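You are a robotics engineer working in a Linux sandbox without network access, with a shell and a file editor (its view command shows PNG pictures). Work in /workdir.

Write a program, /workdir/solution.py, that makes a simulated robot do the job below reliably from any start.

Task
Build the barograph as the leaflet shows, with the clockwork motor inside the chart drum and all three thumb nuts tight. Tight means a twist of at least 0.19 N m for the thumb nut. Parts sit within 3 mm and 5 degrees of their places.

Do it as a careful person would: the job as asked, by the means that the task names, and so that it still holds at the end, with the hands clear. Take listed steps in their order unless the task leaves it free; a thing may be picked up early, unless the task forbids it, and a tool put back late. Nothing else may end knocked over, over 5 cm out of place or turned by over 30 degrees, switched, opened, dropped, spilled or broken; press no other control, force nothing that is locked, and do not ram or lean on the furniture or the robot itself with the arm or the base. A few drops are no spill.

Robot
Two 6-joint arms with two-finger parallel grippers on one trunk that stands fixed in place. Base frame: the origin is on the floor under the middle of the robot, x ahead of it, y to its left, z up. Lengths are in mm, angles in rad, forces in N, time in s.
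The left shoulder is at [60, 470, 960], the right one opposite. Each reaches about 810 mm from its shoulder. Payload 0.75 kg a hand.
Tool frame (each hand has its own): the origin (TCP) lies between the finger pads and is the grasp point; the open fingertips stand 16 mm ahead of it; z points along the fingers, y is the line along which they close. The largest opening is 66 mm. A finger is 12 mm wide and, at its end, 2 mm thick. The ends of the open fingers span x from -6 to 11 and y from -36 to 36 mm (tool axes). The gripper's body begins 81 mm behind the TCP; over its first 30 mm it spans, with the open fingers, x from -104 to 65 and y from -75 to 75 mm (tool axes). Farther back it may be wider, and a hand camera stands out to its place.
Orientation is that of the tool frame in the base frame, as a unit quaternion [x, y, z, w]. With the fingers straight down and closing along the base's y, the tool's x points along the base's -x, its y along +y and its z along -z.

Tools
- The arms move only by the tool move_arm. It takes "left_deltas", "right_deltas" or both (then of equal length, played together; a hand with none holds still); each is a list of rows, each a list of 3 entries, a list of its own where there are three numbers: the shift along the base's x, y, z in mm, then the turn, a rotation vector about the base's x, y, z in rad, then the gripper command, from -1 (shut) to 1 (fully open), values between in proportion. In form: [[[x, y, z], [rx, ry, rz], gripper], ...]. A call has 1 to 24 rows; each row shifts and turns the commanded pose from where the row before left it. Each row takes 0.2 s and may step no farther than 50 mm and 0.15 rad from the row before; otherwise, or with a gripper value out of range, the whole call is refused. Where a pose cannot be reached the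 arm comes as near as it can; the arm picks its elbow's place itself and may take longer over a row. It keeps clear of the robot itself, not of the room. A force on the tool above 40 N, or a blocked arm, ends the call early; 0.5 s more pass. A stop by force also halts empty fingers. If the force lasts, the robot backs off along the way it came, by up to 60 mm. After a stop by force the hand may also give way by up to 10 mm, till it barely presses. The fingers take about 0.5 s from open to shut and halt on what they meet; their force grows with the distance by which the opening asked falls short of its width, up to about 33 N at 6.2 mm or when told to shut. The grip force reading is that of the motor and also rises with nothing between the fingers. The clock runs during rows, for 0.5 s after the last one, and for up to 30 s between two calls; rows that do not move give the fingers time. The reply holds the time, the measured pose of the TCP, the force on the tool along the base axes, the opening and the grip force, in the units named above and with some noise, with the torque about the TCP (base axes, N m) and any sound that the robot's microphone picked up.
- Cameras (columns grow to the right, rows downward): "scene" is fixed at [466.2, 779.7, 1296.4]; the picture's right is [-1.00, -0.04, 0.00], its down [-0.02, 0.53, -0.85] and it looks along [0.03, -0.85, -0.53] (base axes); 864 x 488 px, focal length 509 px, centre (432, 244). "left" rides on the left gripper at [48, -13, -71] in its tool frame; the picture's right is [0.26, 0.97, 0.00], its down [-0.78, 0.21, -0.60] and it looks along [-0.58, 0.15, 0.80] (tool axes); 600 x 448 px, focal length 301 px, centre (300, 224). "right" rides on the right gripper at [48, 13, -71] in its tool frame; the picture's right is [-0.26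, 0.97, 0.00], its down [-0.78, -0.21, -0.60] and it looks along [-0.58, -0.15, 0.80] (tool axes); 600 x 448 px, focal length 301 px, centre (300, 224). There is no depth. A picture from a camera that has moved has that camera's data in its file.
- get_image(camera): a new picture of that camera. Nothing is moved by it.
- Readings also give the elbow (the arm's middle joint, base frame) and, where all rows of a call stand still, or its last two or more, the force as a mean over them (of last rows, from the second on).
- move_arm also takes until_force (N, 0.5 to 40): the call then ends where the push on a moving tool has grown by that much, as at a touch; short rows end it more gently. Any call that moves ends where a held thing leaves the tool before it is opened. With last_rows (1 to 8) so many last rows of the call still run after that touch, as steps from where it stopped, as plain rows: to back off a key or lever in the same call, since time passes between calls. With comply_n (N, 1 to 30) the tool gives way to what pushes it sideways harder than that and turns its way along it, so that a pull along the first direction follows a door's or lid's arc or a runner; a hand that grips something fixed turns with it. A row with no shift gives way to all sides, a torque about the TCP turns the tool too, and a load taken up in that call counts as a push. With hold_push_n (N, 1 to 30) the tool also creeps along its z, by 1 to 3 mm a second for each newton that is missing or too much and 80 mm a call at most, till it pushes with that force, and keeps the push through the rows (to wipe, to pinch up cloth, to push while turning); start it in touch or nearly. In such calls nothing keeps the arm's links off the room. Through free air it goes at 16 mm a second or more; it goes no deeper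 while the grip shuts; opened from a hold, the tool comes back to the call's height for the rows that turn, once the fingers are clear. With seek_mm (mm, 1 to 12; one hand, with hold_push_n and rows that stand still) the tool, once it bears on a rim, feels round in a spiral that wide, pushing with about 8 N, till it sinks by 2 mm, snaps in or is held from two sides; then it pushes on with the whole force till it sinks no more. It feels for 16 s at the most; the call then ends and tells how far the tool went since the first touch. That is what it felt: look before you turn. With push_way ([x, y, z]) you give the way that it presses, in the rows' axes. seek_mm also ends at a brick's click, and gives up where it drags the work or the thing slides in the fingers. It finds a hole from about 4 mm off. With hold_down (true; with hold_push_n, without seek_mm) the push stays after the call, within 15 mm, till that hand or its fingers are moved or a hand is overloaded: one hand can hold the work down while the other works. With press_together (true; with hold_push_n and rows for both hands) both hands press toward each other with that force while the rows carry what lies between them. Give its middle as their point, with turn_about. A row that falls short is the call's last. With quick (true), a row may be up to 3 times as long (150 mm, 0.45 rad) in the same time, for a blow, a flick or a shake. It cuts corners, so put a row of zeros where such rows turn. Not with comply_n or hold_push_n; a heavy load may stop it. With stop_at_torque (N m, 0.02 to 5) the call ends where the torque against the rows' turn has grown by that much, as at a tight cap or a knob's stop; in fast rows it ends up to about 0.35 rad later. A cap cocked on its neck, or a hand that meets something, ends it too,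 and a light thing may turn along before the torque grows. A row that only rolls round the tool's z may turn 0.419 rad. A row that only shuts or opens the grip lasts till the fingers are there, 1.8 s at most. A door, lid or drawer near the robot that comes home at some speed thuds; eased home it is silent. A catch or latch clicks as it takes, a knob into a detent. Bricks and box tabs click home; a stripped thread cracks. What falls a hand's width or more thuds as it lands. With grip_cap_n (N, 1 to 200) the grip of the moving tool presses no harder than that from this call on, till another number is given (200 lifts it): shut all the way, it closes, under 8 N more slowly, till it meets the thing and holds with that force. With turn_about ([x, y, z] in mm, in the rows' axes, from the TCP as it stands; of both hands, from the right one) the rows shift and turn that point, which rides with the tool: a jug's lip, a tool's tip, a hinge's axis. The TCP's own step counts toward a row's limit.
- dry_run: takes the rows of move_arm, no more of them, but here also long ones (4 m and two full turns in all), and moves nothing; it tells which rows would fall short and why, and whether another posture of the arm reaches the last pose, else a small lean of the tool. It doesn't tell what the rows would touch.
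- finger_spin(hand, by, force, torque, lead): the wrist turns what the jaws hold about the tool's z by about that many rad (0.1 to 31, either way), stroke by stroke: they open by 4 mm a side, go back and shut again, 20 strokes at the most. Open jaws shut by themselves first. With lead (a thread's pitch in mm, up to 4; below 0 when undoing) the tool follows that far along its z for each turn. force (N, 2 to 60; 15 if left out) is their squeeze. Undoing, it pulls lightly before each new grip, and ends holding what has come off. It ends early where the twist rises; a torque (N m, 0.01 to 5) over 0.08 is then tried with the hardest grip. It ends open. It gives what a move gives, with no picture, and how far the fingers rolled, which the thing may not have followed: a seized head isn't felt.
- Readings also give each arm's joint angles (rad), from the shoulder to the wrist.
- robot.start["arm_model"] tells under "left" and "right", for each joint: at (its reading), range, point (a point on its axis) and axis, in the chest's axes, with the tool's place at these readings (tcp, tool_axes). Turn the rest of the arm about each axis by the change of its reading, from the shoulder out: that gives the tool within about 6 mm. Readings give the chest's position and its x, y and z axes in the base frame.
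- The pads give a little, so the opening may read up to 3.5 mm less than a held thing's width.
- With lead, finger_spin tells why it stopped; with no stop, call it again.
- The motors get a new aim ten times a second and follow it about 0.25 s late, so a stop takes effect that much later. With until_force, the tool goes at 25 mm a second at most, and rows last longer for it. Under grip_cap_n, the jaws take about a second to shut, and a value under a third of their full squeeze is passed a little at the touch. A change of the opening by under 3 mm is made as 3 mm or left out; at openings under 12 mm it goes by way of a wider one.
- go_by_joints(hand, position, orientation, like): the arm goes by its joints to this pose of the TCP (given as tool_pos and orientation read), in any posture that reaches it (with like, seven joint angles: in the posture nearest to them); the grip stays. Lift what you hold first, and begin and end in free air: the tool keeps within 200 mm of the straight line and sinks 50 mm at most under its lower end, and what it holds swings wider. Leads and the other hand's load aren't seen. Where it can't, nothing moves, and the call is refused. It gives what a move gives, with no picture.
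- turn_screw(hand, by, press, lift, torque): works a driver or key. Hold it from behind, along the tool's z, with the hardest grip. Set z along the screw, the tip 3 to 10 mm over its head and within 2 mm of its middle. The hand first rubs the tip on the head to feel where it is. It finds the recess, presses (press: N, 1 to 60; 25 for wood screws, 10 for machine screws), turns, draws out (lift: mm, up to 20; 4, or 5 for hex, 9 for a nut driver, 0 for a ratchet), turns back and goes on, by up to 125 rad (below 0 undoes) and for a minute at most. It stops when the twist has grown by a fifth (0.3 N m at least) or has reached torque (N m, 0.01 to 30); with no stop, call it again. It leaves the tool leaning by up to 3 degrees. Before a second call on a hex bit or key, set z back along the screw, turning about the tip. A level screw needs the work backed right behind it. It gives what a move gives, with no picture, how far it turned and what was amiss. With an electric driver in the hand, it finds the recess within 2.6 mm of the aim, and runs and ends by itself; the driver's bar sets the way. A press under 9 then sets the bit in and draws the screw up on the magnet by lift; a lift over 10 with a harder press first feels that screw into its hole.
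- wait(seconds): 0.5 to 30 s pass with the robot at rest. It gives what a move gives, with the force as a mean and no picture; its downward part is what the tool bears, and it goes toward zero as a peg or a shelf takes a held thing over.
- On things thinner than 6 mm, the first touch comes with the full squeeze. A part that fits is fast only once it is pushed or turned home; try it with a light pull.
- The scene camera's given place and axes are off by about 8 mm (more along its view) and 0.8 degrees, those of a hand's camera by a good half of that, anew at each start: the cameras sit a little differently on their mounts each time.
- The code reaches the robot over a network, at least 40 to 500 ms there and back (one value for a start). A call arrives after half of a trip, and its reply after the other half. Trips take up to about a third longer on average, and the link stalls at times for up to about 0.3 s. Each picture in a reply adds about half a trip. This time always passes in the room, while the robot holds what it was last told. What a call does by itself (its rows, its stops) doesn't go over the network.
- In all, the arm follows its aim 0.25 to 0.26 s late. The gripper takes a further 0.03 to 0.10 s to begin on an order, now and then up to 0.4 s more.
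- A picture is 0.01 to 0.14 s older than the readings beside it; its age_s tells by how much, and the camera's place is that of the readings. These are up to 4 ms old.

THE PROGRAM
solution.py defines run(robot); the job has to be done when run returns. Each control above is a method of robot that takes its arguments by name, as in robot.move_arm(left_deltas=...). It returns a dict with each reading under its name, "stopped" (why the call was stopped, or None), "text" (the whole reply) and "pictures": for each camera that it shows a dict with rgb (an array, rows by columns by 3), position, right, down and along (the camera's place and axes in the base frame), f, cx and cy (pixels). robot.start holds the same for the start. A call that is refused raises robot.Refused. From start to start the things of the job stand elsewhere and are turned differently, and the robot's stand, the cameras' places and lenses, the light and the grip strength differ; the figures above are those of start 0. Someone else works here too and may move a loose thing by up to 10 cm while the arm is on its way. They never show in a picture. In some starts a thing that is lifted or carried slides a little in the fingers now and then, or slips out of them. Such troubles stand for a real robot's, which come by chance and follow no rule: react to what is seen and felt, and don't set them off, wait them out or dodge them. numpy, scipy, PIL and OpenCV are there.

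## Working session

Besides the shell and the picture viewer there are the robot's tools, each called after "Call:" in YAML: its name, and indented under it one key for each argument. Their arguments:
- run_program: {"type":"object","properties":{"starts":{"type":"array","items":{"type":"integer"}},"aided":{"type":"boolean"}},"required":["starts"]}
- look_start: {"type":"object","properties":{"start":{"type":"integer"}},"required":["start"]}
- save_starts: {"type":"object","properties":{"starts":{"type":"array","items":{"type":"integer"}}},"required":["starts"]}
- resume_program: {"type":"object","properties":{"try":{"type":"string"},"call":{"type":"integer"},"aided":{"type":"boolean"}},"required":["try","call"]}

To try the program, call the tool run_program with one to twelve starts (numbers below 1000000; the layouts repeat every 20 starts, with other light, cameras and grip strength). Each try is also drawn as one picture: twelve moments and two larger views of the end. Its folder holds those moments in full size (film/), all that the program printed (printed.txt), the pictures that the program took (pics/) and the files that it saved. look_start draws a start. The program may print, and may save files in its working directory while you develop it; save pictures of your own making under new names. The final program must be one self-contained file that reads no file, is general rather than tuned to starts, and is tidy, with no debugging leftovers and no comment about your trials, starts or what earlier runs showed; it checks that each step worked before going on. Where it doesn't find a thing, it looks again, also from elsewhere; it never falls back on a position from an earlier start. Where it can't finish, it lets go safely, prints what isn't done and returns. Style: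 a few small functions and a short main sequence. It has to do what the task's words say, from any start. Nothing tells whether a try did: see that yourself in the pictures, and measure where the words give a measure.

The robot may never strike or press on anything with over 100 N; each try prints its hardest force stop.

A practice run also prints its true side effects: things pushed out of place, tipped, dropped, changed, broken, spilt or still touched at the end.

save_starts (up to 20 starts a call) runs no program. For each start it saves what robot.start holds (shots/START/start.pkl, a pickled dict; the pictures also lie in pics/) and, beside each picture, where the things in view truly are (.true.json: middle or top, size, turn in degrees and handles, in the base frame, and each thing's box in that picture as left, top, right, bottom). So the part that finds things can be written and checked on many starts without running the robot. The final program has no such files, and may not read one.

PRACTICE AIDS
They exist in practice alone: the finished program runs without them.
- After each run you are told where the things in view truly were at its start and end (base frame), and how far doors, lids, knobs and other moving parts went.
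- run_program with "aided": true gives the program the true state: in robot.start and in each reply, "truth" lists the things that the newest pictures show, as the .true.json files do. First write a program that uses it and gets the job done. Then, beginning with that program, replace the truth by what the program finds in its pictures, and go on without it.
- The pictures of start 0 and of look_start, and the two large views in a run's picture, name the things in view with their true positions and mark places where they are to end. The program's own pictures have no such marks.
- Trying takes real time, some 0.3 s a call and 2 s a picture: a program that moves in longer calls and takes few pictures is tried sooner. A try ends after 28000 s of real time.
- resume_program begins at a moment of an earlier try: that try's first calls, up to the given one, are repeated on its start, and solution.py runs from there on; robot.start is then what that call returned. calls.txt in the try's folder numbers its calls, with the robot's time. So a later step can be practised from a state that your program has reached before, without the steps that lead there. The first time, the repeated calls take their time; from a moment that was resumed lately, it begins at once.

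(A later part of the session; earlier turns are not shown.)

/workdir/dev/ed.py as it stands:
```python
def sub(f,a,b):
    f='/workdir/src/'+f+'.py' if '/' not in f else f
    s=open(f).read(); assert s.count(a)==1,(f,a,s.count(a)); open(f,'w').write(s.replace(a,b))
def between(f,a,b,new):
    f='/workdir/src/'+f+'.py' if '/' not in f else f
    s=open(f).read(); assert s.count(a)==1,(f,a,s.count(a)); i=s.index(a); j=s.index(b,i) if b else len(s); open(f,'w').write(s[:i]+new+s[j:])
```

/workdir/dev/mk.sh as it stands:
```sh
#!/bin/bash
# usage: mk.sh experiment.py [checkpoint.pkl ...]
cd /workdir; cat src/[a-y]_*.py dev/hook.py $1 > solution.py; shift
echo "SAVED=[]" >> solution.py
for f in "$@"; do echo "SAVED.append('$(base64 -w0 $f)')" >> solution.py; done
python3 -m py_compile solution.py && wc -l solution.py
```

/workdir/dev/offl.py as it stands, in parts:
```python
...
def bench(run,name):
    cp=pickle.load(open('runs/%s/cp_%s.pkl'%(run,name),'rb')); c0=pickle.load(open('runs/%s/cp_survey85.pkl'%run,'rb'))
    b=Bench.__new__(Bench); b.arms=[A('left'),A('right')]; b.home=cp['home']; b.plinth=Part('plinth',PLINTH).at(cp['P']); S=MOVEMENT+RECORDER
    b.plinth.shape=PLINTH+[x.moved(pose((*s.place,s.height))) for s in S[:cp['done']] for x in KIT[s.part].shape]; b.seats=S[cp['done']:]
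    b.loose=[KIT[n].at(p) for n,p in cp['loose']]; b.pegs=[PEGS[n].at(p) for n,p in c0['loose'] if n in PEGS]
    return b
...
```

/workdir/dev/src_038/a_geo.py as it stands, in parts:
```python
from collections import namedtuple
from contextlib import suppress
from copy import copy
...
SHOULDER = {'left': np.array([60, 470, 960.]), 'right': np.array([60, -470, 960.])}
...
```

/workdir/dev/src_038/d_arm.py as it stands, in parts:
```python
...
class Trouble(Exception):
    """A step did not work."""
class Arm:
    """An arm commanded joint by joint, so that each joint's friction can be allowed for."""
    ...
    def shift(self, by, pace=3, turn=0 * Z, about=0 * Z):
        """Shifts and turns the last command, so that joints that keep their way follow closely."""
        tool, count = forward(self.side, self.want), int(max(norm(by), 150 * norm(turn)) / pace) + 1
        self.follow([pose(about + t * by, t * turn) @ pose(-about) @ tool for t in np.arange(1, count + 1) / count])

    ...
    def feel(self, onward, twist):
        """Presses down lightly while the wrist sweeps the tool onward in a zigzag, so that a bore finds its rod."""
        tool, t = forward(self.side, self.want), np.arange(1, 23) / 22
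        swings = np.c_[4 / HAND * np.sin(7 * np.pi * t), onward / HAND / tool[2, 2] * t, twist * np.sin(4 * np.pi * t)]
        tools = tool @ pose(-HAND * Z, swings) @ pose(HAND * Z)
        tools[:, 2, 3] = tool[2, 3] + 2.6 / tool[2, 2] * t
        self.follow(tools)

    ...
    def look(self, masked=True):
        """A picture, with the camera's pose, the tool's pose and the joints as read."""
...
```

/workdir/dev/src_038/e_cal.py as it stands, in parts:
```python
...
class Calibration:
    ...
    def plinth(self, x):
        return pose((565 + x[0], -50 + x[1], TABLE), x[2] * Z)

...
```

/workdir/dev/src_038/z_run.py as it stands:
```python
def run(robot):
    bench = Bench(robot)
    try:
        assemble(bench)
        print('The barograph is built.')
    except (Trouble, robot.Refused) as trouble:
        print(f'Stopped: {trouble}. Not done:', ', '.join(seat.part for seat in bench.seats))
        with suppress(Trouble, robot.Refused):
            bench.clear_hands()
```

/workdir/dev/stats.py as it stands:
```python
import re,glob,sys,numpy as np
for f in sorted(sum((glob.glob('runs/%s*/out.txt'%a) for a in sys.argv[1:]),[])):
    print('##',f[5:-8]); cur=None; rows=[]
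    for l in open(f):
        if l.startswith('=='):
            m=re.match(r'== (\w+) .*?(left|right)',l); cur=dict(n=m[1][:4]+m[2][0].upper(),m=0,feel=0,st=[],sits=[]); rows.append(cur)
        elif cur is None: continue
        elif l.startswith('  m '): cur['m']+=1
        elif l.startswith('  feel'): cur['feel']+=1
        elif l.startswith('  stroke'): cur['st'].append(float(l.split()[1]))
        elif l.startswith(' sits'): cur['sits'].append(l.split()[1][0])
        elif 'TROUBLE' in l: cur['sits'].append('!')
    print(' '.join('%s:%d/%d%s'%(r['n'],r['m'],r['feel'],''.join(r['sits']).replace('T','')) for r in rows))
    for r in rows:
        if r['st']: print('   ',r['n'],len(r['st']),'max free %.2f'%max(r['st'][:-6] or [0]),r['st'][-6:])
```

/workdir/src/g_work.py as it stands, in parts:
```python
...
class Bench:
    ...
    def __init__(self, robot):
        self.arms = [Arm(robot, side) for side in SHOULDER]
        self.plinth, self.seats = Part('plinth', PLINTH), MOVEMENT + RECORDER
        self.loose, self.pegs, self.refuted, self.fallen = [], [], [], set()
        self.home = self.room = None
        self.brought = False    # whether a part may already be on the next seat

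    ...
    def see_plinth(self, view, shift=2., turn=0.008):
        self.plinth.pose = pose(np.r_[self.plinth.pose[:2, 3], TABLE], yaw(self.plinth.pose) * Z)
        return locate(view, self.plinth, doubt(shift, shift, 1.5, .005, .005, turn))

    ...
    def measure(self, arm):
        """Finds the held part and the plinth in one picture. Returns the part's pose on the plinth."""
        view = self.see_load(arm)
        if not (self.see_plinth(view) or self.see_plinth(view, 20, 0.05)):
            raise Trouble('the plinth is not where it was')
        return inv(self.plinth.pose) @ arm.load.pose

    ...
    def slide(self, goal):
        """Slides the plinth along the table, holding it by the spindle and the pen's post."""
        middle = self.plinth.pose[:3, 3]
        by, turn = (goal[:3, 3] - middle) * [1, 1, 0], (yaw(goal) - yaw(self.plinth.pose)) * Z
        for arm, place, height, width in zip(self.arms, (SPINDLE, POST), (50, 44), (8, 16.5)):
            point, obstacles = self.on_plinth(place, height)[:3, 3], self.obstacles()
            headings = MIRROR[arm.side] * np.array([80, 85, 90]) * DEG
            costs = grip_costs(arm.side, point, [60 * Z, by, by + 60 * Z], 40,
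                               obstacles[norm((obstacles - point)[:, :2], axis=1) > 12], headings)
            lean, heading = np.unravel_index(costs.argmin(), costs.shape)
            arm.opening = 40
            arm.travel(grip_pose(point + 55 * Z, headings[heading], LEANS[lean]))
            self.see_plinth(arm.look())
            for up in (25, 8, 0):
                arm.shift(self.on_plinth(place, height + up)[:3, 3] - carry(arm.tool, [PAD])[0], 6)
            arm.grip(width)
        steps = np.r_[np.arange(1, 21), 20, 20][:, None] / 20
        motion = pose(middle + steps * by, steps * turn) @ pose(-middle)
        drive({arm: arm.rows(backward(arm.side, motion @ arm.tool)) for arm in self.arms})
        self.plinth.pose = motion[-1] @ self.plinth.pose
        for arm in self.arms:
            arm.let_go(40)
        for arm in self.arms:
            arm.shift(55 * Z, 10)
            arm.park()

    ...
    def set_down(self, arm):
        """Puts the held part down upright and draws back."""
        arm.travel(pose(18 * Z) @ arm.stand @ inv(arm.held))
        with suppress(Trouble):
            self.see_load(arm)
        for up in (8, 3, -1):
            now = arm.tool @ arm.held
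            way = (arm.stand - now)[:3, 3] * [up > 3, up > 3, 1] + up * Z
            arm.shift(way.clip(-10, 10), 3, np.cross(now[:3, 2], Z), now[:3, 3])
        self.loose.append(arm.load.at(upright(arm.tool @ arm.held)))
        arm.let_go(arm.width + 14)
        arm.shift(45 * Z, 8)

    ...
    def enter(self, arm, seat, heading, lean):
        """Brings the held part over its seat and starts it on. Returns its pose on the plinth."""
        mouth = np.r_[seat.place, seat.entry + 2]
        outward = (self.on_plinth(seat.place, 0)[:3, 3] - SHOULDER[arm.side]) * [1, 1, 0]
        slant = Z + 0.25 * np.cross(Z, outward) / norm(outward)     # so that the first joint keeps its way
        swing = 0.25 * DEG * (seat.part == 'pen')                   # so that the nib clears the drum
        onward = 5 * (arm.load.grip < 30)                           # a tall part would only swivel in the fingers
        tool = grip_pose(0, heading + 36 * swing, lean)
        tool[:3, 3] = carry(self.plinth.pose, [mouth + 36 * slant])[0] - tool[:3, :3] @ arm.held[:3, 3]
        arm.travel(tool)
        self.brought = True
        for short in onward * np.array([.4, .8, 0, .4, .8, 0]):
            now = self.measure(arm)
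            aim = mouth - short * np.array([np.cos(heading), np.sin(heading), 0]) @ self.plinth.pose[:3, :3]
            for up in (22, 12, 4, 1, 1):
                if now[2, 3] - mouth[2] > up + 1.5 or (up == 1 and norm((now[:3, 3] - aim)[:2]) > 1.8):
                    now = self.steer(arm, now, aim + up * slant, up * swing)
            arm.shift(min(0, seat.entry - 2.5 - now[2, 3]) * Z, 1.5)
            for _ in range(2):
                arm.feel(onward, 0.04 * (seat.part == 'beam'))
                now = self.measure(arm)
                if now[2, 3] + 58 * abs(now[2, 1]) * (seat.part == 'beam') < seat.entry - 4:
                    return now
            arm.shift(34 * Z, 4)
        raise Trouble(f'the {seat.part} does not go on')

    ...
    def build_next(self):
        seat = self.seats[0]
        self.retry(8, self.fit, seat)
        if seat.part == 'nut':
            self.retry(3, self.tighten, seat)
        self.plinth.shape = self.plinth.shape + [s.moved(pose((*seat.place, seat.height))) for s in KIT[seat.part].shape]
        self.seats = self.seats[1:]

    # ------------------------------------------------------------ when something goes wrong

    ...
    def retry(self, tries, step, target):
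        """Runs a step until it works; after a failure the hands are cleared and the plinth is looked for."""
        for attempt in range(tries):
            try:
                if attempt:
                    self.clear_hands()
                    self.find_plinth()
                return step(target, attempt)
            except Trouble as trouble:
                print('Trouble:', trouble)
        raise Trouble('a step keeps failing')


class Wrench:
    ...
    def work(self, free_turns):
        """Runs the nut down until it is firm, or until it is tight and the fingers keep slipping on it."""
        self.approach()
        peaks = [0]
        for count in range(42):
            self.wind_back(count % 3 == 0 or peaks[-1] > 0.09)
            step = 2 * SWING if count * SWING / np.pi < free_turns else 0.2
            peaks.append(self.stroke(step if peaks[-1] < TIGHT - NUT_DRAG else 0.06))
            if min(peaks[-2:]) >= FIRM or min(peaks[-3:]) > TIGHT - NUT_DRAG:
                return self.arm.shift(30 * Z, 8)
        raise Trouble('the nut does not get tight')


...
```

```bash
cd /workdir; cat > dev/t.py <<'E'
exec(open('dev/ed.py').read())
sub('g_work',"""            for _ in range(2):
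                arm.feel(onward, 0.04 * (seat.part == 'beam'))
                now = self.measure(arm)
                if now[2, 3] + 58 * abs(now[2, 1]) * (seat.part == 'beam') < seat.entry - 4:
                    return now
""","""            for count in range(4):
                arm.feel(onward * (count < 2), 0.04 * (seat.part == 'beam'))
                before, now = now, self.measure(arm)
                if now[2, 3] + 58 * abs(now[2, 1]) * (seat.part == 'beam') < seat.entry - 4:
                    return now
                if count and now[2, 3] > before[2, 3] - 1:
                    break
""")
sub('g_work',"""            self.see_plinth(arm.look())
""","""            if not self.see_plinth(arm.look(), 5, 0.02):
                raise Trouble('the plinth is not where it was')
""")
sub('g_work',"""        for up in (8, 3, -1):
            now = arm.tool @ arm.held
            way = (arm.stand - now)[:3, 3] * [up > 3, up > 3, 1] + up * Z
            arm.shift(way.clip(-10, 10), 3, np.cross(now[:3, 2], Z), now[:3, 3])
""","""        with suppress(Trouble):     # a stop here means that the part has landed
            for up in (8, 3, -1):
                now = arm.tool @ arm.held
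                way = (arm.stand - now)[:3, 3] * [up > 3, up > 3, 1] + up * Z
                arm.shift(way.clip(-10, 10), 3, np.cross(now[:3, 2], Z), now[:3, 3])
""")
sub('g_work',"""        self.arms = [Arm(robot, side) for side in SHOULDER]
""","""        self.arms, self.failures = [Arm(robot, side) for side in SHOULDER], (Trouble, robot.Refused)
""")
sub('g_work',"            except Trouble as trouble:","            except self.failures as trouble:")
sub('z_run',"except (Trouble, robot.Refused) as trouble","except bench.failures as trouble")
sub('z_run',"suppress(Trouble, robot.Refused)","suppress(*bench.failures)")
sub('g_work',"""                return self.arm.shift(30 * Z, 8)
""","""                print(f'The nut withstands {peaks[-1]:.2f} N m more than it took to run it down.')
                return self.arm.shift(30 * Z, 8)
""")
sub('g_work',"""        self.seats = self.seats[1:]
""","""        self.seats = self.seats[1:]
        print('Fitted:', seat.part)
""")
sub('a_geo',"from collections import namedtuple\n",'''"""Builds the barograph in the leaflet's order: ink bottle, five capsules and their nut, two pillars, the beam and
its two nuts, motor, drum and pen arm.

Everything is located by fitting outlines of the parts to the hand cameras' pictures. The arms are first calibrated
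on the plinth; a held part is then steered by where one picture shows both it and the plinth.
"""
from collections import namedtuple
''')
E
python3 dev/t.py; cat dev/x10.py; grep -h "slide n=" runs/038*/out.txt | awk '{print $8}' | sort -n | head -3;  grep -h -A40 "^CHECKPOINT survey9" runs/038*/out.txt | grep see_plinth | awk '$4<31{print $4,$8}' | sort -k2 -n | head -5; for s in 26 29 30 34 36; do grep -A7 "^CHECKPOINT 12" runs/038_start$s/out.txt | grep see_pl | cut -c1-110 | sed -n '3p;6p'; done; head -5 runs/038_start26/calls.txt | cut -c1-300
```

```text
def main(robot):
    stop_at_trouble(8)
    assemble(Bench(robot))
    print('BUILT')
29 0.44
29 0.44
29 0.44
29 0.48
29 0.48
   fit 1118 pic 237 see_plinth n=50 share 0.52 moved [-0.17  0.69 -0.09 -0.2   0.01 -0.25] sd [0.1  0.11 0.07 
   fit 1121 pic 238 see_plinth n=50 share 0.50 moved [ 0.48 -0.56 -0.54  0.28  0.11  0.37] sd [0.11 0.09 0.07 
   fit 1094 pic 247 see_plinth n=50 share 0.54 moved [ 0.86  1.06 -0.46  0.38  0.    0.23] sd [0.07 0.11 0.06 
   fit 1097 pic 248 see_plinth n=50 share 0.47 moved [ 0.26 -0.75 -0.72  0.06 -0.15 -0.16] sd [0.09 0.11 0.08 
   fit 1111 pic 236 see_plinth n=50 share 0.54 moved [-0.21  1.68 -0.78  0.12 -0.04 -0.21] sd [0.07 0.11 0.06 
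   fit 1114 pic 237 see_plinth n=50 share 0.49 moved [-0.27 -1.24 -0.2   0.26 -0.01  0.32] sd [0.11 0.07 0.06 
   fit 1061 pic 225 see_plinth n=50 share 0.59 moved [-0.03  1.22 -0.13  0.01 -0.02 -0.16] sd [0.07 0.1  0.06 
   fit 1064 pic 226 see_plinth n=50 share 0.50 moved [-0.65 -0.57  0.69  0.34 -0.02  0.26] sd [0.11 0.06 0.06 
   fit 1043 pic 209 see_plinth n=50 share 0.55 moved [-0.11  0.51 -0.33  0.22 -0.01  0.02] sd [0.08 0.13 0.07 
   fit 1046 pic 210 see_plinth n=50 share 0.52 moved [-0.25 -0.26  0.05  0.11  0.01 -0.03] sd [0.12 0.07 0.07 
1 0.9 s go_by_joints
2 4.4 s move_arm
3 5.3 s go_by_joints
4 8.3 s move_arm
5 12.8 s move_arm
```

```bash
cd /workdir; dev/mk.sh dev/x10.py; python3 -m pyflakes solution.py 2>/dev/null | head -5; free -m | head -2; nproc; df -h /workdir | tail -1
```

```text
1381 solution.py
               total        used        free      shared  buff/cache   available
Mem:            3984         347        3475          13         399        3637
2
/dev/vda        252G  3.4G   78G   5% /
```

Call:
run_program:
  starts: [40,41,42,43,44,45,47,51,52,55,57,58]

```text
start 40: the program ran to its end; ended at 2719 s after 1385 calls; force stops 0; side effects: none; picture: runs/039_start40/film.png
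truly, at the start (base frame, mm): aneroid capsule middle [478.0, 215.0, 754.0], turned -89.0 degrees; aneroid capsule middle [477.0, 285.0, 754.0], turned -89.0 degrees; aneroid capsule middle [553.0, 216.0, 754.0], turned -89.0 degrees; aneroid capsule middle [552.0, 286.0, 754.0], turned -89.0 degrees; aneroid capsule middle [552.0, 356.0, 754.0], turned -89.0 degrees; brass pillar middle [672.0, -322.0, 794.0], turned -93.0 degrees; brass pillar middle [669.0, -382.0, 794.0], turned -93.0 degrees; cross beam middle [529.0, -379.0, 760.0], turned -93.0 degrees; clockwork motor middle [658.0, 217.0, 772.0], turned -89.0 degrees; chart drum middle [657.0, 327.0, 796.0], turned -89.0 degrees; pen arm middle [595.0, -398.0, 770.0], turned -93.0 degrees; ink bottle middle [460.0, -445.0, 771.0], turned -93.0 degrees; thumb nut middle [468.0, -310.0, 755.0], turned -93.0 degrees; thumb nut middle [464.0, -370.0, 755.0], turned -93.0 degrees; thumb nut middle [477.0, 358.0, 755.0], turned -89.0 degrees; barograph drum board middle [572.0, 281.0, 752.0], turned -89.0 degrees
truly, at the end (base frame, mm): aneroid capsule middle [604.0, -75.0, 796.0], turned -91.0 degrees; aneroid capsule middle [604.0, -74.0, 832.0], turned -81.0 degrees; aneroid capsule middle [604.0, -75.0, 808.0], turned -94.0 degrees; aneroid capsule middle [604.0, -74.0, 820.0], turned 165.0 degrees; aneroid capsule middle [604.0, -75.0, 784.0], turned -83.0 degrees; brass pillar middle [602.0, -132.0, 816.0], turned -75.0 degrees; brass pillar middle [605.0, -17.0, 816.0], turned -61.0 degrees; cross beam middle [603.0, -75.0, 866.0], turned -92.0 degrees; chart drum middle [589.0, 53.0, 821.0], turned -113.0 degrees; pen arm middle [541.0, -68.0, 810.0], turned -91.0 degrees; thumb nut middle [602.0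, -132.0, 877.0], turned -91.0 degrees; thumb nut middle [603.0, -74.0, 845.0], turned -72.0 degrees; thumb nut middle [604.0, -16.0, 877.0], turned -178.0 degrees; barograph pen board middle [562.0, -391.0, 757.0], turned -94.0 degrees; barograph drum board middle [572.0, 281.0, 752.0], turned -90.0 degrees

start 41: the program ran to its end; ended at 2533 s after 1233 calls; force stops 0; side effects: none; picture: runs/039_start41/film.png
truly, at the start (base frame, mm): aneroid capsule middle [476.0, 276.0, 754.0], turned -94.0 degrees; aneroid capsule middle [482.0, 346.0, 754.0], turned -94.0 degrees; aneroid capsule middle [551.0, 270.0, 754.0], turned -94.0 degrees; aneroid capsule middle [556.0, 340.0, 754.0], turned -94.0 degrees; aneroid capsule middle [562.0, 410.0, 754.0], turned -94.0 degrees; brass pillar middle [665.0, -284.0, 794.0], turned -99.0 degrees; brass pillar middle [655.0, -344.0, 794.0], turned -99.0 degrees; cross beam middle [516.0, -326.0, 760.0], turned -99.0 degrees; clockwork motor middle [656.0, 262.0, 772.0], turned -94.0 degrees; chart drum middle [664.0, 372.0, 796.0], turned -94.0 degrees; pen arm middle [580.0, -352.0, 770.0], turned -99.0 degrees; ink bottle middle [441.0, -384.0, 771.0], turned -99.0 degrees; thumb nut middle [462.0, -251.0, 755.0], turned -99.0 degrees; thumb nut middle [453.0, -310.0, 755.0], turned -99.0 degrees; thumb nut middle [487.0, 419.0, 755.0], turned -94.0 degrees; barograph drum board middle [576.0, 334.0, 752.0], turned -94.0 degrees
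truly, at the end (base frame, mm): aneroid capsule middle [604.0, -26.0, 796.0], turned -95.0 degrees; aneroid capsule middle [604.0, -26.0, 832.0], turned -113.0 degrees; aneroid capsule middle [604.0, -26.0, 808.0], turned -107.0 degrees; aneroid capsule middle [604.0, -26.0, 820.0], turned 157.0 degrees; aneroid capsule middle [604.0, -26.0, 784.0], turned -121.0 degrees; brass pillar middle [606.0, 32.0, 816.0], turned -54.0 degrees; brass pillar middle [602.0, -84.0, 816.0], turned -62.0 degrees; cross beam middle [604.0, -26.0, 866.0], turned -92.0 degrees; chart drum middle [591.0, 103.0, 821.0], turned -126.0 degrees; pen arm middle [541.0, -19.0, 810.0], turned -92.0 degrees; ink bottle middle [625.0, -129.0, 793.0], turned -52.0 degrees; thumb nut middle [604.0, -26.0, 845.0], turned -50.0 degrees; thumb nut middle [602.0, -84.0, 877.0], turned -92.0 degrees; thumb nut middle [606.0, 32.0, 877.0], turned 171.0 degrees; barograph pen board middle [543.0, -344.0, 757.0], turned -99.0 degrees; barograph drum board middle [573.0, 335.0, 752.0], turned -94.0 degrees

start 42: the program did not end by itself; ended at 66 s after 32 calls; force stops 0; side effects: none; picture: runs/039_start42/film.png
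truly, at the start (base frame, mm): aneroid capsule middle [438.0, 230.0, 754.0], turned -101.0 degrees; aneroid capsule middle [451.0, 299.0, 754.0], turned -101.0 degrees; aneroid capsule middle [512.0, 217.0, 754.0], turned -101.0 degrees; aneroid capsule middle [524.0, 285.0, 754.0], turned -101.0 degrees; aneroid capsule middle [537.0, 354.0, 754.0], turned -101.0 degrees; brass pillar middle [627.0, -304.0, 794.0], turned -94.0 degrees; brass pillar middle [623.0, -364.0, 794.0], turned -94.0 degrees; cross beam middle [483.0, -359.0, 760.0], turned -94.0 degrees; clockwork motor middle [615.0, 197.0, 772.0], turned -101.0 degrees; chart drum middle [635.0, 305.0, 796.0], turned -101.0 degrees; pen arm middle [549.0, -379.0, 770.0], turned -94.0 degrees; ink bottle middle [414.0, -425.0, 771.0], turned -94.0 degrees; thumb nut middle [423.0, -290.0, 755.0], turned -94.0 degrees; thumb nut middle [419.0, -350.0, 755.0], turned -94.0 degrees; thumb nut middle [464.0, 371.0, 755.0], turned -101.0 degrees; barograph drum board middle [543.0, 277.0, 752.0], turned -101.0 degrees
truly, at the end (base frame, mm): aneroid capsule middle [438.0, 230.0, 754.0], turned -101.0 degrees; aneroid capsule middle [451.0, 299.0, 754.0], turned -101.0 degrees; aneroid capsule middle [512.0, 217.0, 754.0], turned -101.0 degrees; aneroid capsule middle [524.0, 285.0, 754.0], turned -101.0 degrees; aneroid capsule middle [537.0, 354.0, 754.0], turned -101.0 degrees; brass pillar middle [627.0, -304.0, 794.0], turned -94.0 degrees; brass pillar middle [623.0, -364.0, 794.0], turned -94.0 degrees; cross beam middle [483.0, -359.0, 760.0], turned -94.0 degrees; clockwork motor middle [615.0, 197.0, 772.0], turned -101.0 degrees; chart drum middle [635.0, 305.0, 796.0], turned -101.0 degrees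; pen arm middle [549.0, -379.0, 770.0], turned -94.0 degrees; ink bottle middle [414.0, -425.0, 771.0], turned -94.0 degrees; thumb nut middle [423.0, -290.0, 755.0], turned -94.0 degrees; thumb nut middle [419.0, -350.0, 755.0], turned -94.0 degrees; thumb nut middle [464.0, 371.0, 755.0], turned -101.0 degrees; barograph plinth middle [542.0, -50.0, 812.0], turned -90.0 degrees

start 43: the program ran to its end; ended at 2542 s after 1238 calls; force stops 0; side effects: none; picture: runs/039_start43/film.png
truly, at the start (base frame, mm): aneroid capsule middle [479.0, 193.0, 754.0], turned -87.0 degrees; aneroid capsule middle [475.0, 263.0, 754.0], turned -87.0 degrees; aneroid capsule middle [554.0, 197.0, 754.0], turned -87.0 degrees; aneroid capsule middle [550.0, 267.0, 754.0], turned -87.0 degrees; aneroid capsule middle [546.0, 337.0, 754.0], turned -87.0 degrees; brass pillar middle [668.0, -312.0, 794.0], turned -95.0 degrees; brass pillar middle [663.0, -372.0, 794.0], turned -95.0 degrees; cross beam middle [523.0, -364.0, 760.0], turned -95.0 degrees; clockwork motor middle [658.0, 202.0, 772.0], turned -87.0 degrees; chart drum middle [652.0, 312.0, 796.0], turned -87.0 degrees; pen arm middle [588.0, -385.0, 770.0], turned -95.0 degrees; ink bottle middle [452.0, -428.0, 771.0], turned -95.0 degrees; thumb nut middle [464.0, -294.0, 755.0], turned -95.0 degrees; thumb nut middle [459.0, -354.0, 755.0], turned -95.0 degrees; thumb nut middle [471.0, 336.0, 755.0], turned -87.0 degrees; barograph drum board middle [570.0, 263.0, 752.0], turned -87.0 degrees
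truly, at the end (base frame, mm): aneroid capsule middle [607.0, -75.0, 796.0], turned -88.0 degrees; aneroid capsule middle [607.0, -74.0, 832.0], turned -83.0 degrees; aneroid capsule middle [607.0, -75.0, 808.0], turned -93.0 degrees; aneroid capsule middle [607.0, -75.0, 820.0], turned -179.0 degrees; aneroid capsule middle [607.0, -75.0, 784.0], turned -88.0 degrees; brass pillar middle [606.0, -132.0, 816.0], turned -66.0 degrees; brass pillar middle [608.0, -17.0, 816.0], turned -59.0 degrees; cross beam middle [607.0, -75.0, 866.0], turned -91.0 degrees; chart drum middle [592.0, 53.0, 821.0], turned -126.0 degrees; pen arm middle [544.0, -68.0, 810.0], turned -91.0 degrees; ink bottle middle [629.0, -178.0, 793.0], turned -36.0 degrees; thumb nut middle [606.0, -132.0, 877.0], turned -89.0 degrees; thumb nut middle [607.0, -74.0, 845.0], turned -72.0 degrees; thumb nut middle [608.0, -17.0, 877.0], turned -172.0 degrees; barograph pen board middle [556.0, -377.0, 757.0], turned -95.0 degrees; barograph drum board middle [567.0, 266.0, 752.0], turned -87.0 degrees

start 44: the program ran to its end; ended at 2946 s after 1284 calls; force stops 0; side effects: none; picture: runs/039_start44/film.png
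truly, at the start (base frame, mm): aneroid capsule middle [454.0, 205.0, 754.0], turned -90.0 degrees; aneroid capsule middle [454.0, 275.0, 754.0], turned -90.0 degrees; aneroid capsule middle [529.0, 205.0, 754.0], turned -90.0 degrees; aneroid capsule middle [529.0, 275.0, 754.0], turned -90.0 degrees; aneroid capsule middle [529.0, 345.0, 754.0], turned -90.0 degrees; brass pillar middle [631.0, -309.0, 794.0], turned -91.0 degrees; brass pillar middle [630.0, -369.0, 794.0], turned -91.0 degrees; cross beam middle [489.0, -371.0, 760.0], turned -91.0 degrees; clockwork motor middle [634.0, 205.0, 772.0], turned -90.0 degrees; chart drum middle [634.0, 315.0, 796.0], turned -90.0 degrees; pen arm middle [556.0, -387.0, 770.0], turned -91.0 degrees; ink bottle middle [423.0, -440.0, 771.0], turned -91.0 degrees; thumb nut middle [426.0, -305.0, 755.0], turned -91.0 degrees; thumb nut middle [425.0, -365.0, 755.0], turned -91.0 degrees; thumb nut middle [454.0, 348.0, 755.0], turned -90.0 degrees; barograph plinth middle [542.0, -50.0, 812.0], turned -90.0 degrees
truly, at the end (base frame, mm): aneroid capsule middle [555.0, -75.0, 796.0], turned -89.0 degrees; aneroid capsule middle [555.0, -75.0, 832.0], turned -159.0 degrees; aneroid capsule middle [555.0, -75.0, 808.0], turned -96.0 degrees; aneroid capsule middle [555.0, -75.0, 820.0], turned -180.0 degrees; aneroid capsule middle [555.0, -75.0, 784.0], turned -84.0 degrees; brass pillar middle [556.0, -17.0, 816.0], turned -59.0 degrees; brass pillar middle [555.0, -133.0, 816.0], turned -59.0 degrees; cross beam middle [556.0, -74.0, 866.0], turned -90.0 degrees; chart drum middle [538.0, 54.0, 821.0], turned -113.0 degrees; pen arm middle [492.0, -69.0, 810.0], turned -90.0 degrees; thumb nut middle [555.0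, -132.0, 877.0], turned -83.0 degrees; thumb nut middle [555.0, -74.0, 845.0], turned -70.0 degrees; thumb nut middle [556.0, -16.0, 877.0], turned 177.0 degrees; barograph pen board middle [522.0, -381.0, 757.0], turned -91.0 degrees; barograph drum board middle [550.0, 267.0, 752.0], turned -89.0 degrees

start 45: the program ran to its end; ended at 2660 s after 1281 calls; force stops 0; side effects: none; picture: runs/039_start45/film.png
truly, at the start (base frame, mm): aneroid capsule middle [446.0, 192.0, 754.0], turned -85.0 degrees; aneroid capsule middle [440.0, 262.0, 754.0], turned -85.0 degrees; aneroid capsule middle [521.0, 199.0, 754.0], turned -85.0 degrees; aneroid capsule middle [515.0, 269.0, 754.0], turned -85.0 degrees; aneroid capsule middle [509.0, 339.0, 754.0], turned -85.0 degrees; brass pillar middle [621.0, -304.0, 794.0], turned -95.0 degrees; brass pillar middle [616.0, -364.0, 794.0], turned -95.0 degrees; cross beam middle [476.0, -358.0, 760.0], turned -95.0 degrees; clockwork motor middle [626.0, 208.0, 772.0], turned -85.0 degrees; chart drum middle [616.0, 318.0, 796.0], turned -85.0 degrees; pen arm middle [541.0, -378.0, 770.0], turned -95.0 degrees; ink bottle middle [405.0, -422.0, 771.0], turned -95.0 degrees; thumb nut middle [416.0, -288.0, 755.0], turned -95.0 degrees; thumb nut middle [411.0, -347.0, 755.0], turned -95.0 degrees; thumb nut middle [434.0, 335.0, 755.0], turned -85.0 degrees; barograph drum board middle [535.0, 266.0, 752.0], turned -85.0 degrees
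truly, at the end (base frame, mm): aneroid capsule middle [556.0, -74.0, 796.0], turned -86.0 degrees; aneroid capsule middle [556.0, -74.0, 832.0], turned 175.0 degrees; aneroid capsule middle [556.0, -74.0, 808.0], turned -95.0 degrees; aneroid capsule middle [556.0, -73.0, 820.0], turned 180.0 degrees; aneroid capsule middle [556.0, -73.0, 784.0], turned -87.0 degrees; brass pillar middle [554.0, -132.0, 816.0], turned -69.0 degrees; brass pillar middle [558.0, -16.0, 816.0], turned -62.0 degrees; cross beam middle [556.0, -73.0, 866.0], turned -92.0 degrees; chart drum middle [543.0, 55.0, 821.0], turned -110.0 degrees; pen arm middle [493.0, -67.0, 810.0], turned -92.0 degrees; ink bottle middle [578.0, -177.0, 793.0], turned -59.0 degrees; thumb nut middle [556.0, -74.0, 845.0], turned -96.0 degrees; thumb nut middle [554.0, -132.0, 877.0], turned -80.0 degrees; thumb nut middle [558.0, -16.0, 877.0], turned -175.0 degrees; barograph pen board middle [504.0, -372.0, 757.0], turned -95.0 degrees; barograph drum board middle [533.0, 268.0, 752.0], turned -85.0 degrees

start 47: the program ran to its end; ended at 2528 s after 1271 calls; force stops 0; side effects: none; picture: runs/039_start47/film.png
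truly, at the start (base frame, mm): aneroid capsule middle [436.0, 158.0, 754.0], turned -82.0 degrees; aneroid capsule middle [426.0, 227.0, 754.0], turned -82.0 degrees; aneroid capsule middle [510.0, 169.0, 754.0], turned -82.0 degrees; aneroid capsule middle [500.0, 238.0, 754.0], turned -82.0 degrees; aneroid capsule middle [490.0, 307.0, 754.0], turned -82.0 degrees; brass pillar middle [627.0, -357.0, 794.0], turned -92.0 degrees; brass pillar middle [625.0, -417.0, 794.0], turned -92.0 degrees; cross beam middle [485.0, -418.0, 760.0], turned -92.0 degrees; clockwork motor middle [614.0, 184.0, 772.0], turned -82.0 degrees; chart drum middle [598.0, 292.0, 796.0], turned -82.0 degrees; pen arm middle [551.0, -435.0, 770.0], turned -92.0 degrees; ink bottle middle [418.0, -486.0, 771.0], turned -92.0 degrees; thumb nut middle [422.0, -351.0, 755.0], turned -92.0 degrees; thumb nut middle [420.0, -411.0, 755.0], turned -92.0 degrees; thumb nut middle [416.0, 300.0, 755.0], turned -82.0 degrees; barograph drum board middle [521.0, 236.0, 752.0], turned -82.0 degrees
truly, at the end (base frame, mm): aneroid capsule middle [555.0, -124.0, 808.0], turned -178.0 degrees; aneroid capsule middle [555.0, -124.0, 796.0], turned -88.0 degrees; aneroid capsule middle [555.0, -124.0, 832.0], turned -157.0 degrees; aneroid capsule middle [555.0, -124.0, 820.0], turned -91.0 degrees; aneroid capsule middle [555.0, -125.0, 784.0], turned -65.0 degrees; brass pillar middle [553.0, -182.0, 816.0], turned -59.0 degrees; brass pillar middle [557.0, -67.0, 816.0], turned -67.0 degrees; cross beam middle [555.0, -125.0, 866.0], turned -92.0 degrees; chart drum middle [540.0, 4.0, 821.0], turned -125.0 degrees; pen arm middle [492.0, -118.0, 810.0], turned -91.0 degrees; ink bottle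 middle [578.0, -228.0, 793.0], turned -48.0 degrees; thumb nut middle [554.0, -182.0, 877.0], turned -166.0 degrees; thumb nut middle [555.0, -124.0, 845.0], turned -149.0 degrees; thumb nut middle [556.0, -67.0, 877.0], turned -77.0 degrees; barograph pen board middle [514.0, -430.0, 757.0], turned -91.0 degrees; barograph drum board middle [519.0, 237.0, 752.0], turned -82.0 degrees

start 51: the program ran to its end; ended at 3271 s after 1512 calls; force stops 0; side effects: none; picture: runs/039_start51/film.png
truly, at the start (base frame, mm): aneroid capsule middle [443.0, 157.0, 754.0], turned -85.0 degrees; aneroid capsule middle [436.0, 227.0, 754.0], turned -85.0 degrees; aneroid capsule middle [518.0, 164.0, 754.0], turned -85.0 degrees; aneroid capsule middle [511.0, 234.0, 754.0], turned -85.0 degrees; aneroid capsule middle [505.0, 303.0, 754.0], turned -85.0 degrees; brass pillar middle [608.0, -377.0, 794.0], turned -93.0 degrees; brass pillar middle [604.0, -437.0, 794.0], turned -93.0 degrees; cross beam middle [464.0, -435.0, 760.0], turned -93.0 degrees; clockwork motor middle [622.0, 174.0, 772.0], turned -85.0 degrees; chart drum middle [612.0, 283.0, 796.0], turned -85.0 degrees; pen arm middle [530.0, -453.0, 770.0], turned -93.0 degrees; ink bottle middle [396.0, -501.0, 771.0], turned -93.0 degrees; thumb nut middle [403.0, -366.0, 755.0], turned -93.0 degrees; thumb nut middle [400.0, -426.0, 755.0], turned -93.0 degrees; thumb nut middle [430.0, 299.0, 755.0], turned -85.0 degrees; barograph drum board middle [532.0, 231.0, 752.0], turned -85.0 degrees
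truly, at the end (base frame, mm): aneroid capsule middle [557.0, -125.0, 796.0], turned -89.0 degrees; aneroid capsule middle [557.0, -125.0, 832.0], turned 159.0 degrees; aneroid capsule middle [557.0, -125.0, 820.0], turned -82.0 degrees; aneroid capsule middle [557.0, -125.0, 808.0], turned -179.0 degrees; aneroid capsule middle [557.0, -125.0, 784.0], turned -76.0 degrees; brass pillar middle [558.0, -66.0, 816.0], turned -67.0 degrees; brass pillar middle [556.0, -182.0, 816.0], turned -98.0 degrees; cross beam middle [558.0, -125.0, 866.0], turned -91.0 degrees; chart drum middle [542.0, 4.0, 821.0], turned -131.0 degrees; pen arm middle [494.0, -119.0, 810.0], turned -91.0 degrees; thumb nut middle [556.0, -183.0, 877.0], turned -79.0 degrees; thumb nut middle [557.0, -125.0, 845.0], turned -2.0 degrees; thumb nut middle [558.0, -67.0, 877.0], turned -74.0 degrees; barograph pen board middle [497.0, -446.0, 757.0], turned -93.0 degrees; barograph drum board middle [528.0, 232.0, 752.0], turned -85.0 degrees; barograph plinth middle [538.0, -99.0, 812.0], turned -91.0 degrees

start 52: the program ran to its end; ended at 2732 s after 1432 calls; force stops 0; side effects: none; picture: runs/039_start52/film.png
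truly, at the start (base frame, mm): aneroid capsule middle [470.0, 212.0, 754.0], turned -90.0 degrees; aneroid capsule middle [470.0, 282.0, 754.0], turned -90.0 degrees; aneroid capsule middle [545.0, 212.0, 754.0], turned -90.0 degrees; aneroid capsule middle [545.0, 282.0, 754.0], turned -90.0 degrees; aneroid capsule middle [545.0, 352.0, 754.0], turned -90.0 degrees; brass pillar middle [655.0, -292.0, 794.0], turned -86.0 degrees; brass pillar middle [660.0, -352.0, 794.0], turned -86.0 degrees; cross beam middle [521.0, -367.0, 760.0], turned -86.0 degrees; clockwork motor middle [650.0, 212.0, 772.0], turned -90.0 degrees; chart drum middle [650.0, 322.0, 796.0], turned -90.0 degrees; pen arm middle [589.0, -377.0, 770.0], turned -86.0 degrees; ink bottle middle [461.0, -442.0, 771.0], turned -86.0 degrees; thumb nut middle [451.0, -307.0, 755.0], turned -86.0 degrees; thumb nut middle [455.0, -367.0, 755.0], turned -86.0 degrees; thumb nut middle [470.0, 355.0, 755.0], turned -90.0 degrees; barograph drum board middle [565.0, 277.0, 752.0], turned -90.0 degrees
truly, at the end (base frame, mm): aneroid capsule middle [606.0, -76.0, 796.0], turned -89.0 degrees; aneroid capsule middle [605.0, -76.0, 832.0], turned -84.0 degrees; aneroid capsule middle [606.0, -76.0, 808.0], turned -95.0 degrees; aneroid capsule middle [606.0, -76.0, 820.0], turned 179.0 degrees; aneroid capsule middle [606.0, -76.0, 784.0], turned -86.0 degrees; brass pillar middle [607.0, -18.0, 816.0], turned -61.0 degrees; brass pillar middle [604.0, -134.0, 816.0], turned -60.0 degrees; cross beam middle [605.0, -77.0, 866.0], turned -91.0 degrees; chart drum middle [592.0, 52.0, 821.0], turned -82.0 degrees; pen arm middle [543.0, -70.0, 810.0], turned -91.0 degrees; ink bottle middle [627.0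, -180.0, 793.0], turned -30.0 degrees; thumb nut middle [606.0, -76.0, 845.0], turned -72.0 degrees; thumb nut middle [604.0, -134.0, 877.0], turned -108.0 degrees; thumb nut middle [607.0, -18.0, 877.0], turned 178.0 degrees; barograph pen board middle [557.0, -376.0, 757.0], turned -85.0 degrees; barograph drum board middle [563.0, 278.0, 752.0], turned -90.0 degrees

start 55: the program ran to its end; ended at 2542 s after 1219 calls; force stops 0; side effects: none; picture: runs/039_start55/film.png
truly, at the start (base frame, mm): aneroid capsule middle [486.0, 200.0, 754.0], turned -84.0 degrees; aneroid capsule middle [478.0, 269.0, 754.0], turned -84.0 degrees; aneroid capsule middle [560.0, 208.0, 754.0], turned -84.0 degrees; aneroid capsule middle [552.0, 277.0, 754.0], turned -84.0 degrees; aneroid capsule middle [545.0, 347.0, 754.0], turned -84.0 degrees; brass pillar middle [673.0, -302.0, 794.0], turned -84.0 degrees; brass pillar middle [678.0, -362.0, 794.0], turned -84.0 degrees; cross beam middle [539.0, -381.0, 760.0], turned -84.0 degrees; clockwork motor middle [664.0, 220.0, 772.0], turned -84.0 degrees; chart drum middle [652.0, 329.0, 796.0], turned -84.0 degrees; pen arm middle [608.0, -389.0, 770.0], turned -84.0 degrees; ink bottle middle [482.0, -457.0, 771.0], turned -84.0 degrees; thumb nut middle [468.0, -322.0, 755.0], turned -84.0 degrees; thumb nut middle [474.0, -382.0, 755.0], turned -84.0 degrees; thumb nut middle [470.0, 342.0, 755.0], turned -84.0 degrees; barograph drum board middle [573.0, 275.0, 752.0], turned -84.0 degrees
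truly, at the end (base frame, mm): aneroid capsule middle [606.0, -74.0, 796.0], turned -93.0 degrees; aneroid capsule middle [606.0, -74.0, 832.0], turned -173.0 degrees; aneroid capsule middle [606.0, -73.0, 808.0], turned -89.0 degrees; aneroid capsule middle [606.0, -74.0, 820.0], turned 175.0 degrees; aneroid capsule middle [605.0, -74.0, 784.0], turned -89.0 degrees; brass pillar middle [608.0, -16.0, 816.0], turned -61.0 degrees; brass pillar middle [604.0, -132.0, 816.0], turned -53.0 degrees; cross beam middle [605.0, -74.0, 866.0], turned -92.0 degrees; chart drum middle [592.0, 55.0, 821.0], turned -112.0 degrees; pen arm middle [542.0, -67.0, 810.0], turned -91.0 degrees; ink bottle middle [628.0, -177.0, 793.0], turned -3.0 degrees; thumb nut middle [606.0, -74.0, 845.0], turned -86.0 degrees; thumb nut middle [604.0, -132.0, 877.0], turned -73.0 degrees; thumb nut middle [607.0, -16.0, 877.0], turned -175.0 degrees; barograph pen board middle [572.0, -388.0, 757.0], turned -84.0 degrees; barograph drum board middle [571.0, 276.0, 752.0], turned -84.0 degrees

start 57: the program ran to its end; ended at 2926 s after 1238 calls; force stops 0; side effects: none; picture: runs/039_start57/film.png
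truly, at the start (base frame, mm): aneroid capsule middle [477.0, 246.0, 754.0], turned -89.0 degrees; aneroid capsule middle [475.0, 316.0, 754.0], turned -89.0 degrees; aneroid capsule middle [552.0, 248.0, 754.0], turned -89.0 degrees; aneroid capsule middle [550.0, 318.0, 754.0], turned -89.0 degrees; aneroid capsule middle [549.0, 388.0, 754.0], turned -89.0 degrees; brass pillar middle [645.0, -233.0, 794.0], turned -87.0 degrees; brass pillar middle [647.0, -293.0, 794.0], turned -87.0 degrees; cross beam middle [508.0, -304.0, 760.0], turned -87.0 degrees; clockwork motor middle [657.0, 251.0, 772.0], turned -89.0 degrees; chart drum middle [654.0, 361.0, 796.0], turned -89.0 degrees; pen arm middle [575.0, -316.0, 770.0], turned -87.0 degrees; ink bottle middle [446.0, -377.0, 771.0], turned -87.0 degrees; thumb nut middle [440.0, -243.0, 755.0], turned -87.0 degrees; thumb nut middle [443.0, -303.0, 755.0], turned -87.0 degrees; thumb nut middle [474.0, 389.0, 755.0], turned -89.0 degrees; barograph plinth middle [592.0, 0.0, 812.0], turned -90.0 degrees
truly, at the end (base frame, mm): aneroid capsule middle [605.0, -25.0, 832.0], turned -178.0 degrees; aneroid capsule middle [605.0, -25.0, 796.0], turned 147.0 degrees; aneroid capsule middle [605.0, -25.0, 820.0], turned 178.0 degrees; aneroid capsule middle [605.0, -25.0, 808.0], turned -93.0 degrees; aneroid capsule middle [605.0, -25.0, 784.0], turned -90.0 degrees; brass pillar middle [607.0, 32.0, 816.0], turned -18.0 degrees; brass pillar middle [604.0, -83.0, 816.0], turned -71.0 degrees; cross beam middle [605.0, -26.0, 866.0], turned -92.0 degrees; chart drum middle [593.0, 104.0, 821.0], turned -117.0 degrees; pen arm middle [542.0, -18.0, 810.0], turned -92.0 degrees; ink bottle middle [627.0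, -129.0, 793.0], turned 22.0 degrees; thumb nut middle [606.0, -25.0, 845.0], turned -50.0 degrees; thumb nut middle [604.0, -83.0, 877.0], turned -74.0 degrees; thumb nut middle [607.0, 33.0, 877.0], turned 171.0 degrees; barograph pen board middle [542.0, -315.0, 757.0], turned -86.0 degrees; barograph drum board middle [567.0, 316.0, 752.0], turned -89.0 degrees

start 58: the program did not end by itself; ended at 217 s after 92 calls; force stops 0; side effects: none; picture: runs/039_start58/film.png
truly, at the start (base frame, mm): aneroid capsule middle [484.0, 199.0, 754.0], turned -79.0 degrees; aneroid capsule middle [471.0, 268.0, 754.0], turned -79.0 degrees; aneroid capsule middle [558.0, 213.0, 754.0], turned -79.0 degrees; aneroid capsule middle [545.0, 282.0, 754.0], turned -79.0 degrees; aneroid capsule middle [531.0, 351.0, 754.0], turned -79.0 degrees; brass pillar middle [674.0, -304.0, 794.0], turned -95.0 degrees; brass pillar middle [669.0, -364.0, 794.0], turned -95.0 degrees; cross beam middle [529.0, -357.0, 760.0], turned -95.0 degrees; clockwork motor middle [661.0, 233.0, 772.0], turned -79.0 degrees; chart drum middle [640.0, 341.0, 796.0], turned -79.0 degrees; pen arm middle [594.0, -378.0, 770.0], turned -95.0 degrees; ink bottle middle [458.0, -422.0, 771.0], turned -95.0 degrees; thumb nut middle [470.0, -287.0, 755.0], turned -95.0 degrees; thumb nut middle [464.0, -347.0, 755.0], turned -95.0 degrees; thumb nut middle [457.0, 340.0, 755.0], turned -79.0 degrees; barograph drum board middle [565.0, 281.0, 752.0], turned -79.0 degrees
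truly, at the end (base frame, mm): aneroid capsule middle [484.0, 199.0, 754.0], turned -79.0 degrees; aneroid capsule middle [471.0, 268.0, 754.0], turned -79.0 degrees; aneroid capsule middle [558.0, 213.0, 754.0], turned -79.0 degrees; aneroid capsule middle [545.0, 282.0, 754.0], turned -79.0 degrees; aneroid capsule middle [531.0, 351.0, 754.0], turned -79.0 degrees; brass pillar middle [674.0, -304.0, 794.0], turned -95.0 degrees; brass pillar middle [669.0, -364.0, 794.0], turned -95.0 degrees; cross beam middle [529.0, -357.0, 760.0], turned -95.0 degrees; clockwork motor middle [661.0, 233.0, 772.0], turned -79.0 degrees; chart drum middle [640.0, 341.0, 796.0], turned -79.0 degrees; pen arm middle [594.0, -378.0, 770.0], turned -95.0 degrees; ink bottle middle [458.0, -422.0, 771.0], turned -95.0 degrees; thumb nut middle [470.0, -287.0, 755.0], turned -95.0 degrees; thumb nut middle [464.0, -347.0, 755.0], turned -95.0 degrees; thumb nut middle [457.0, 340.0, 755.0], turned -79.0 degrees; barograph pen board middle [563.0, -370.0, 757.0], turned -95.0 degrees
```

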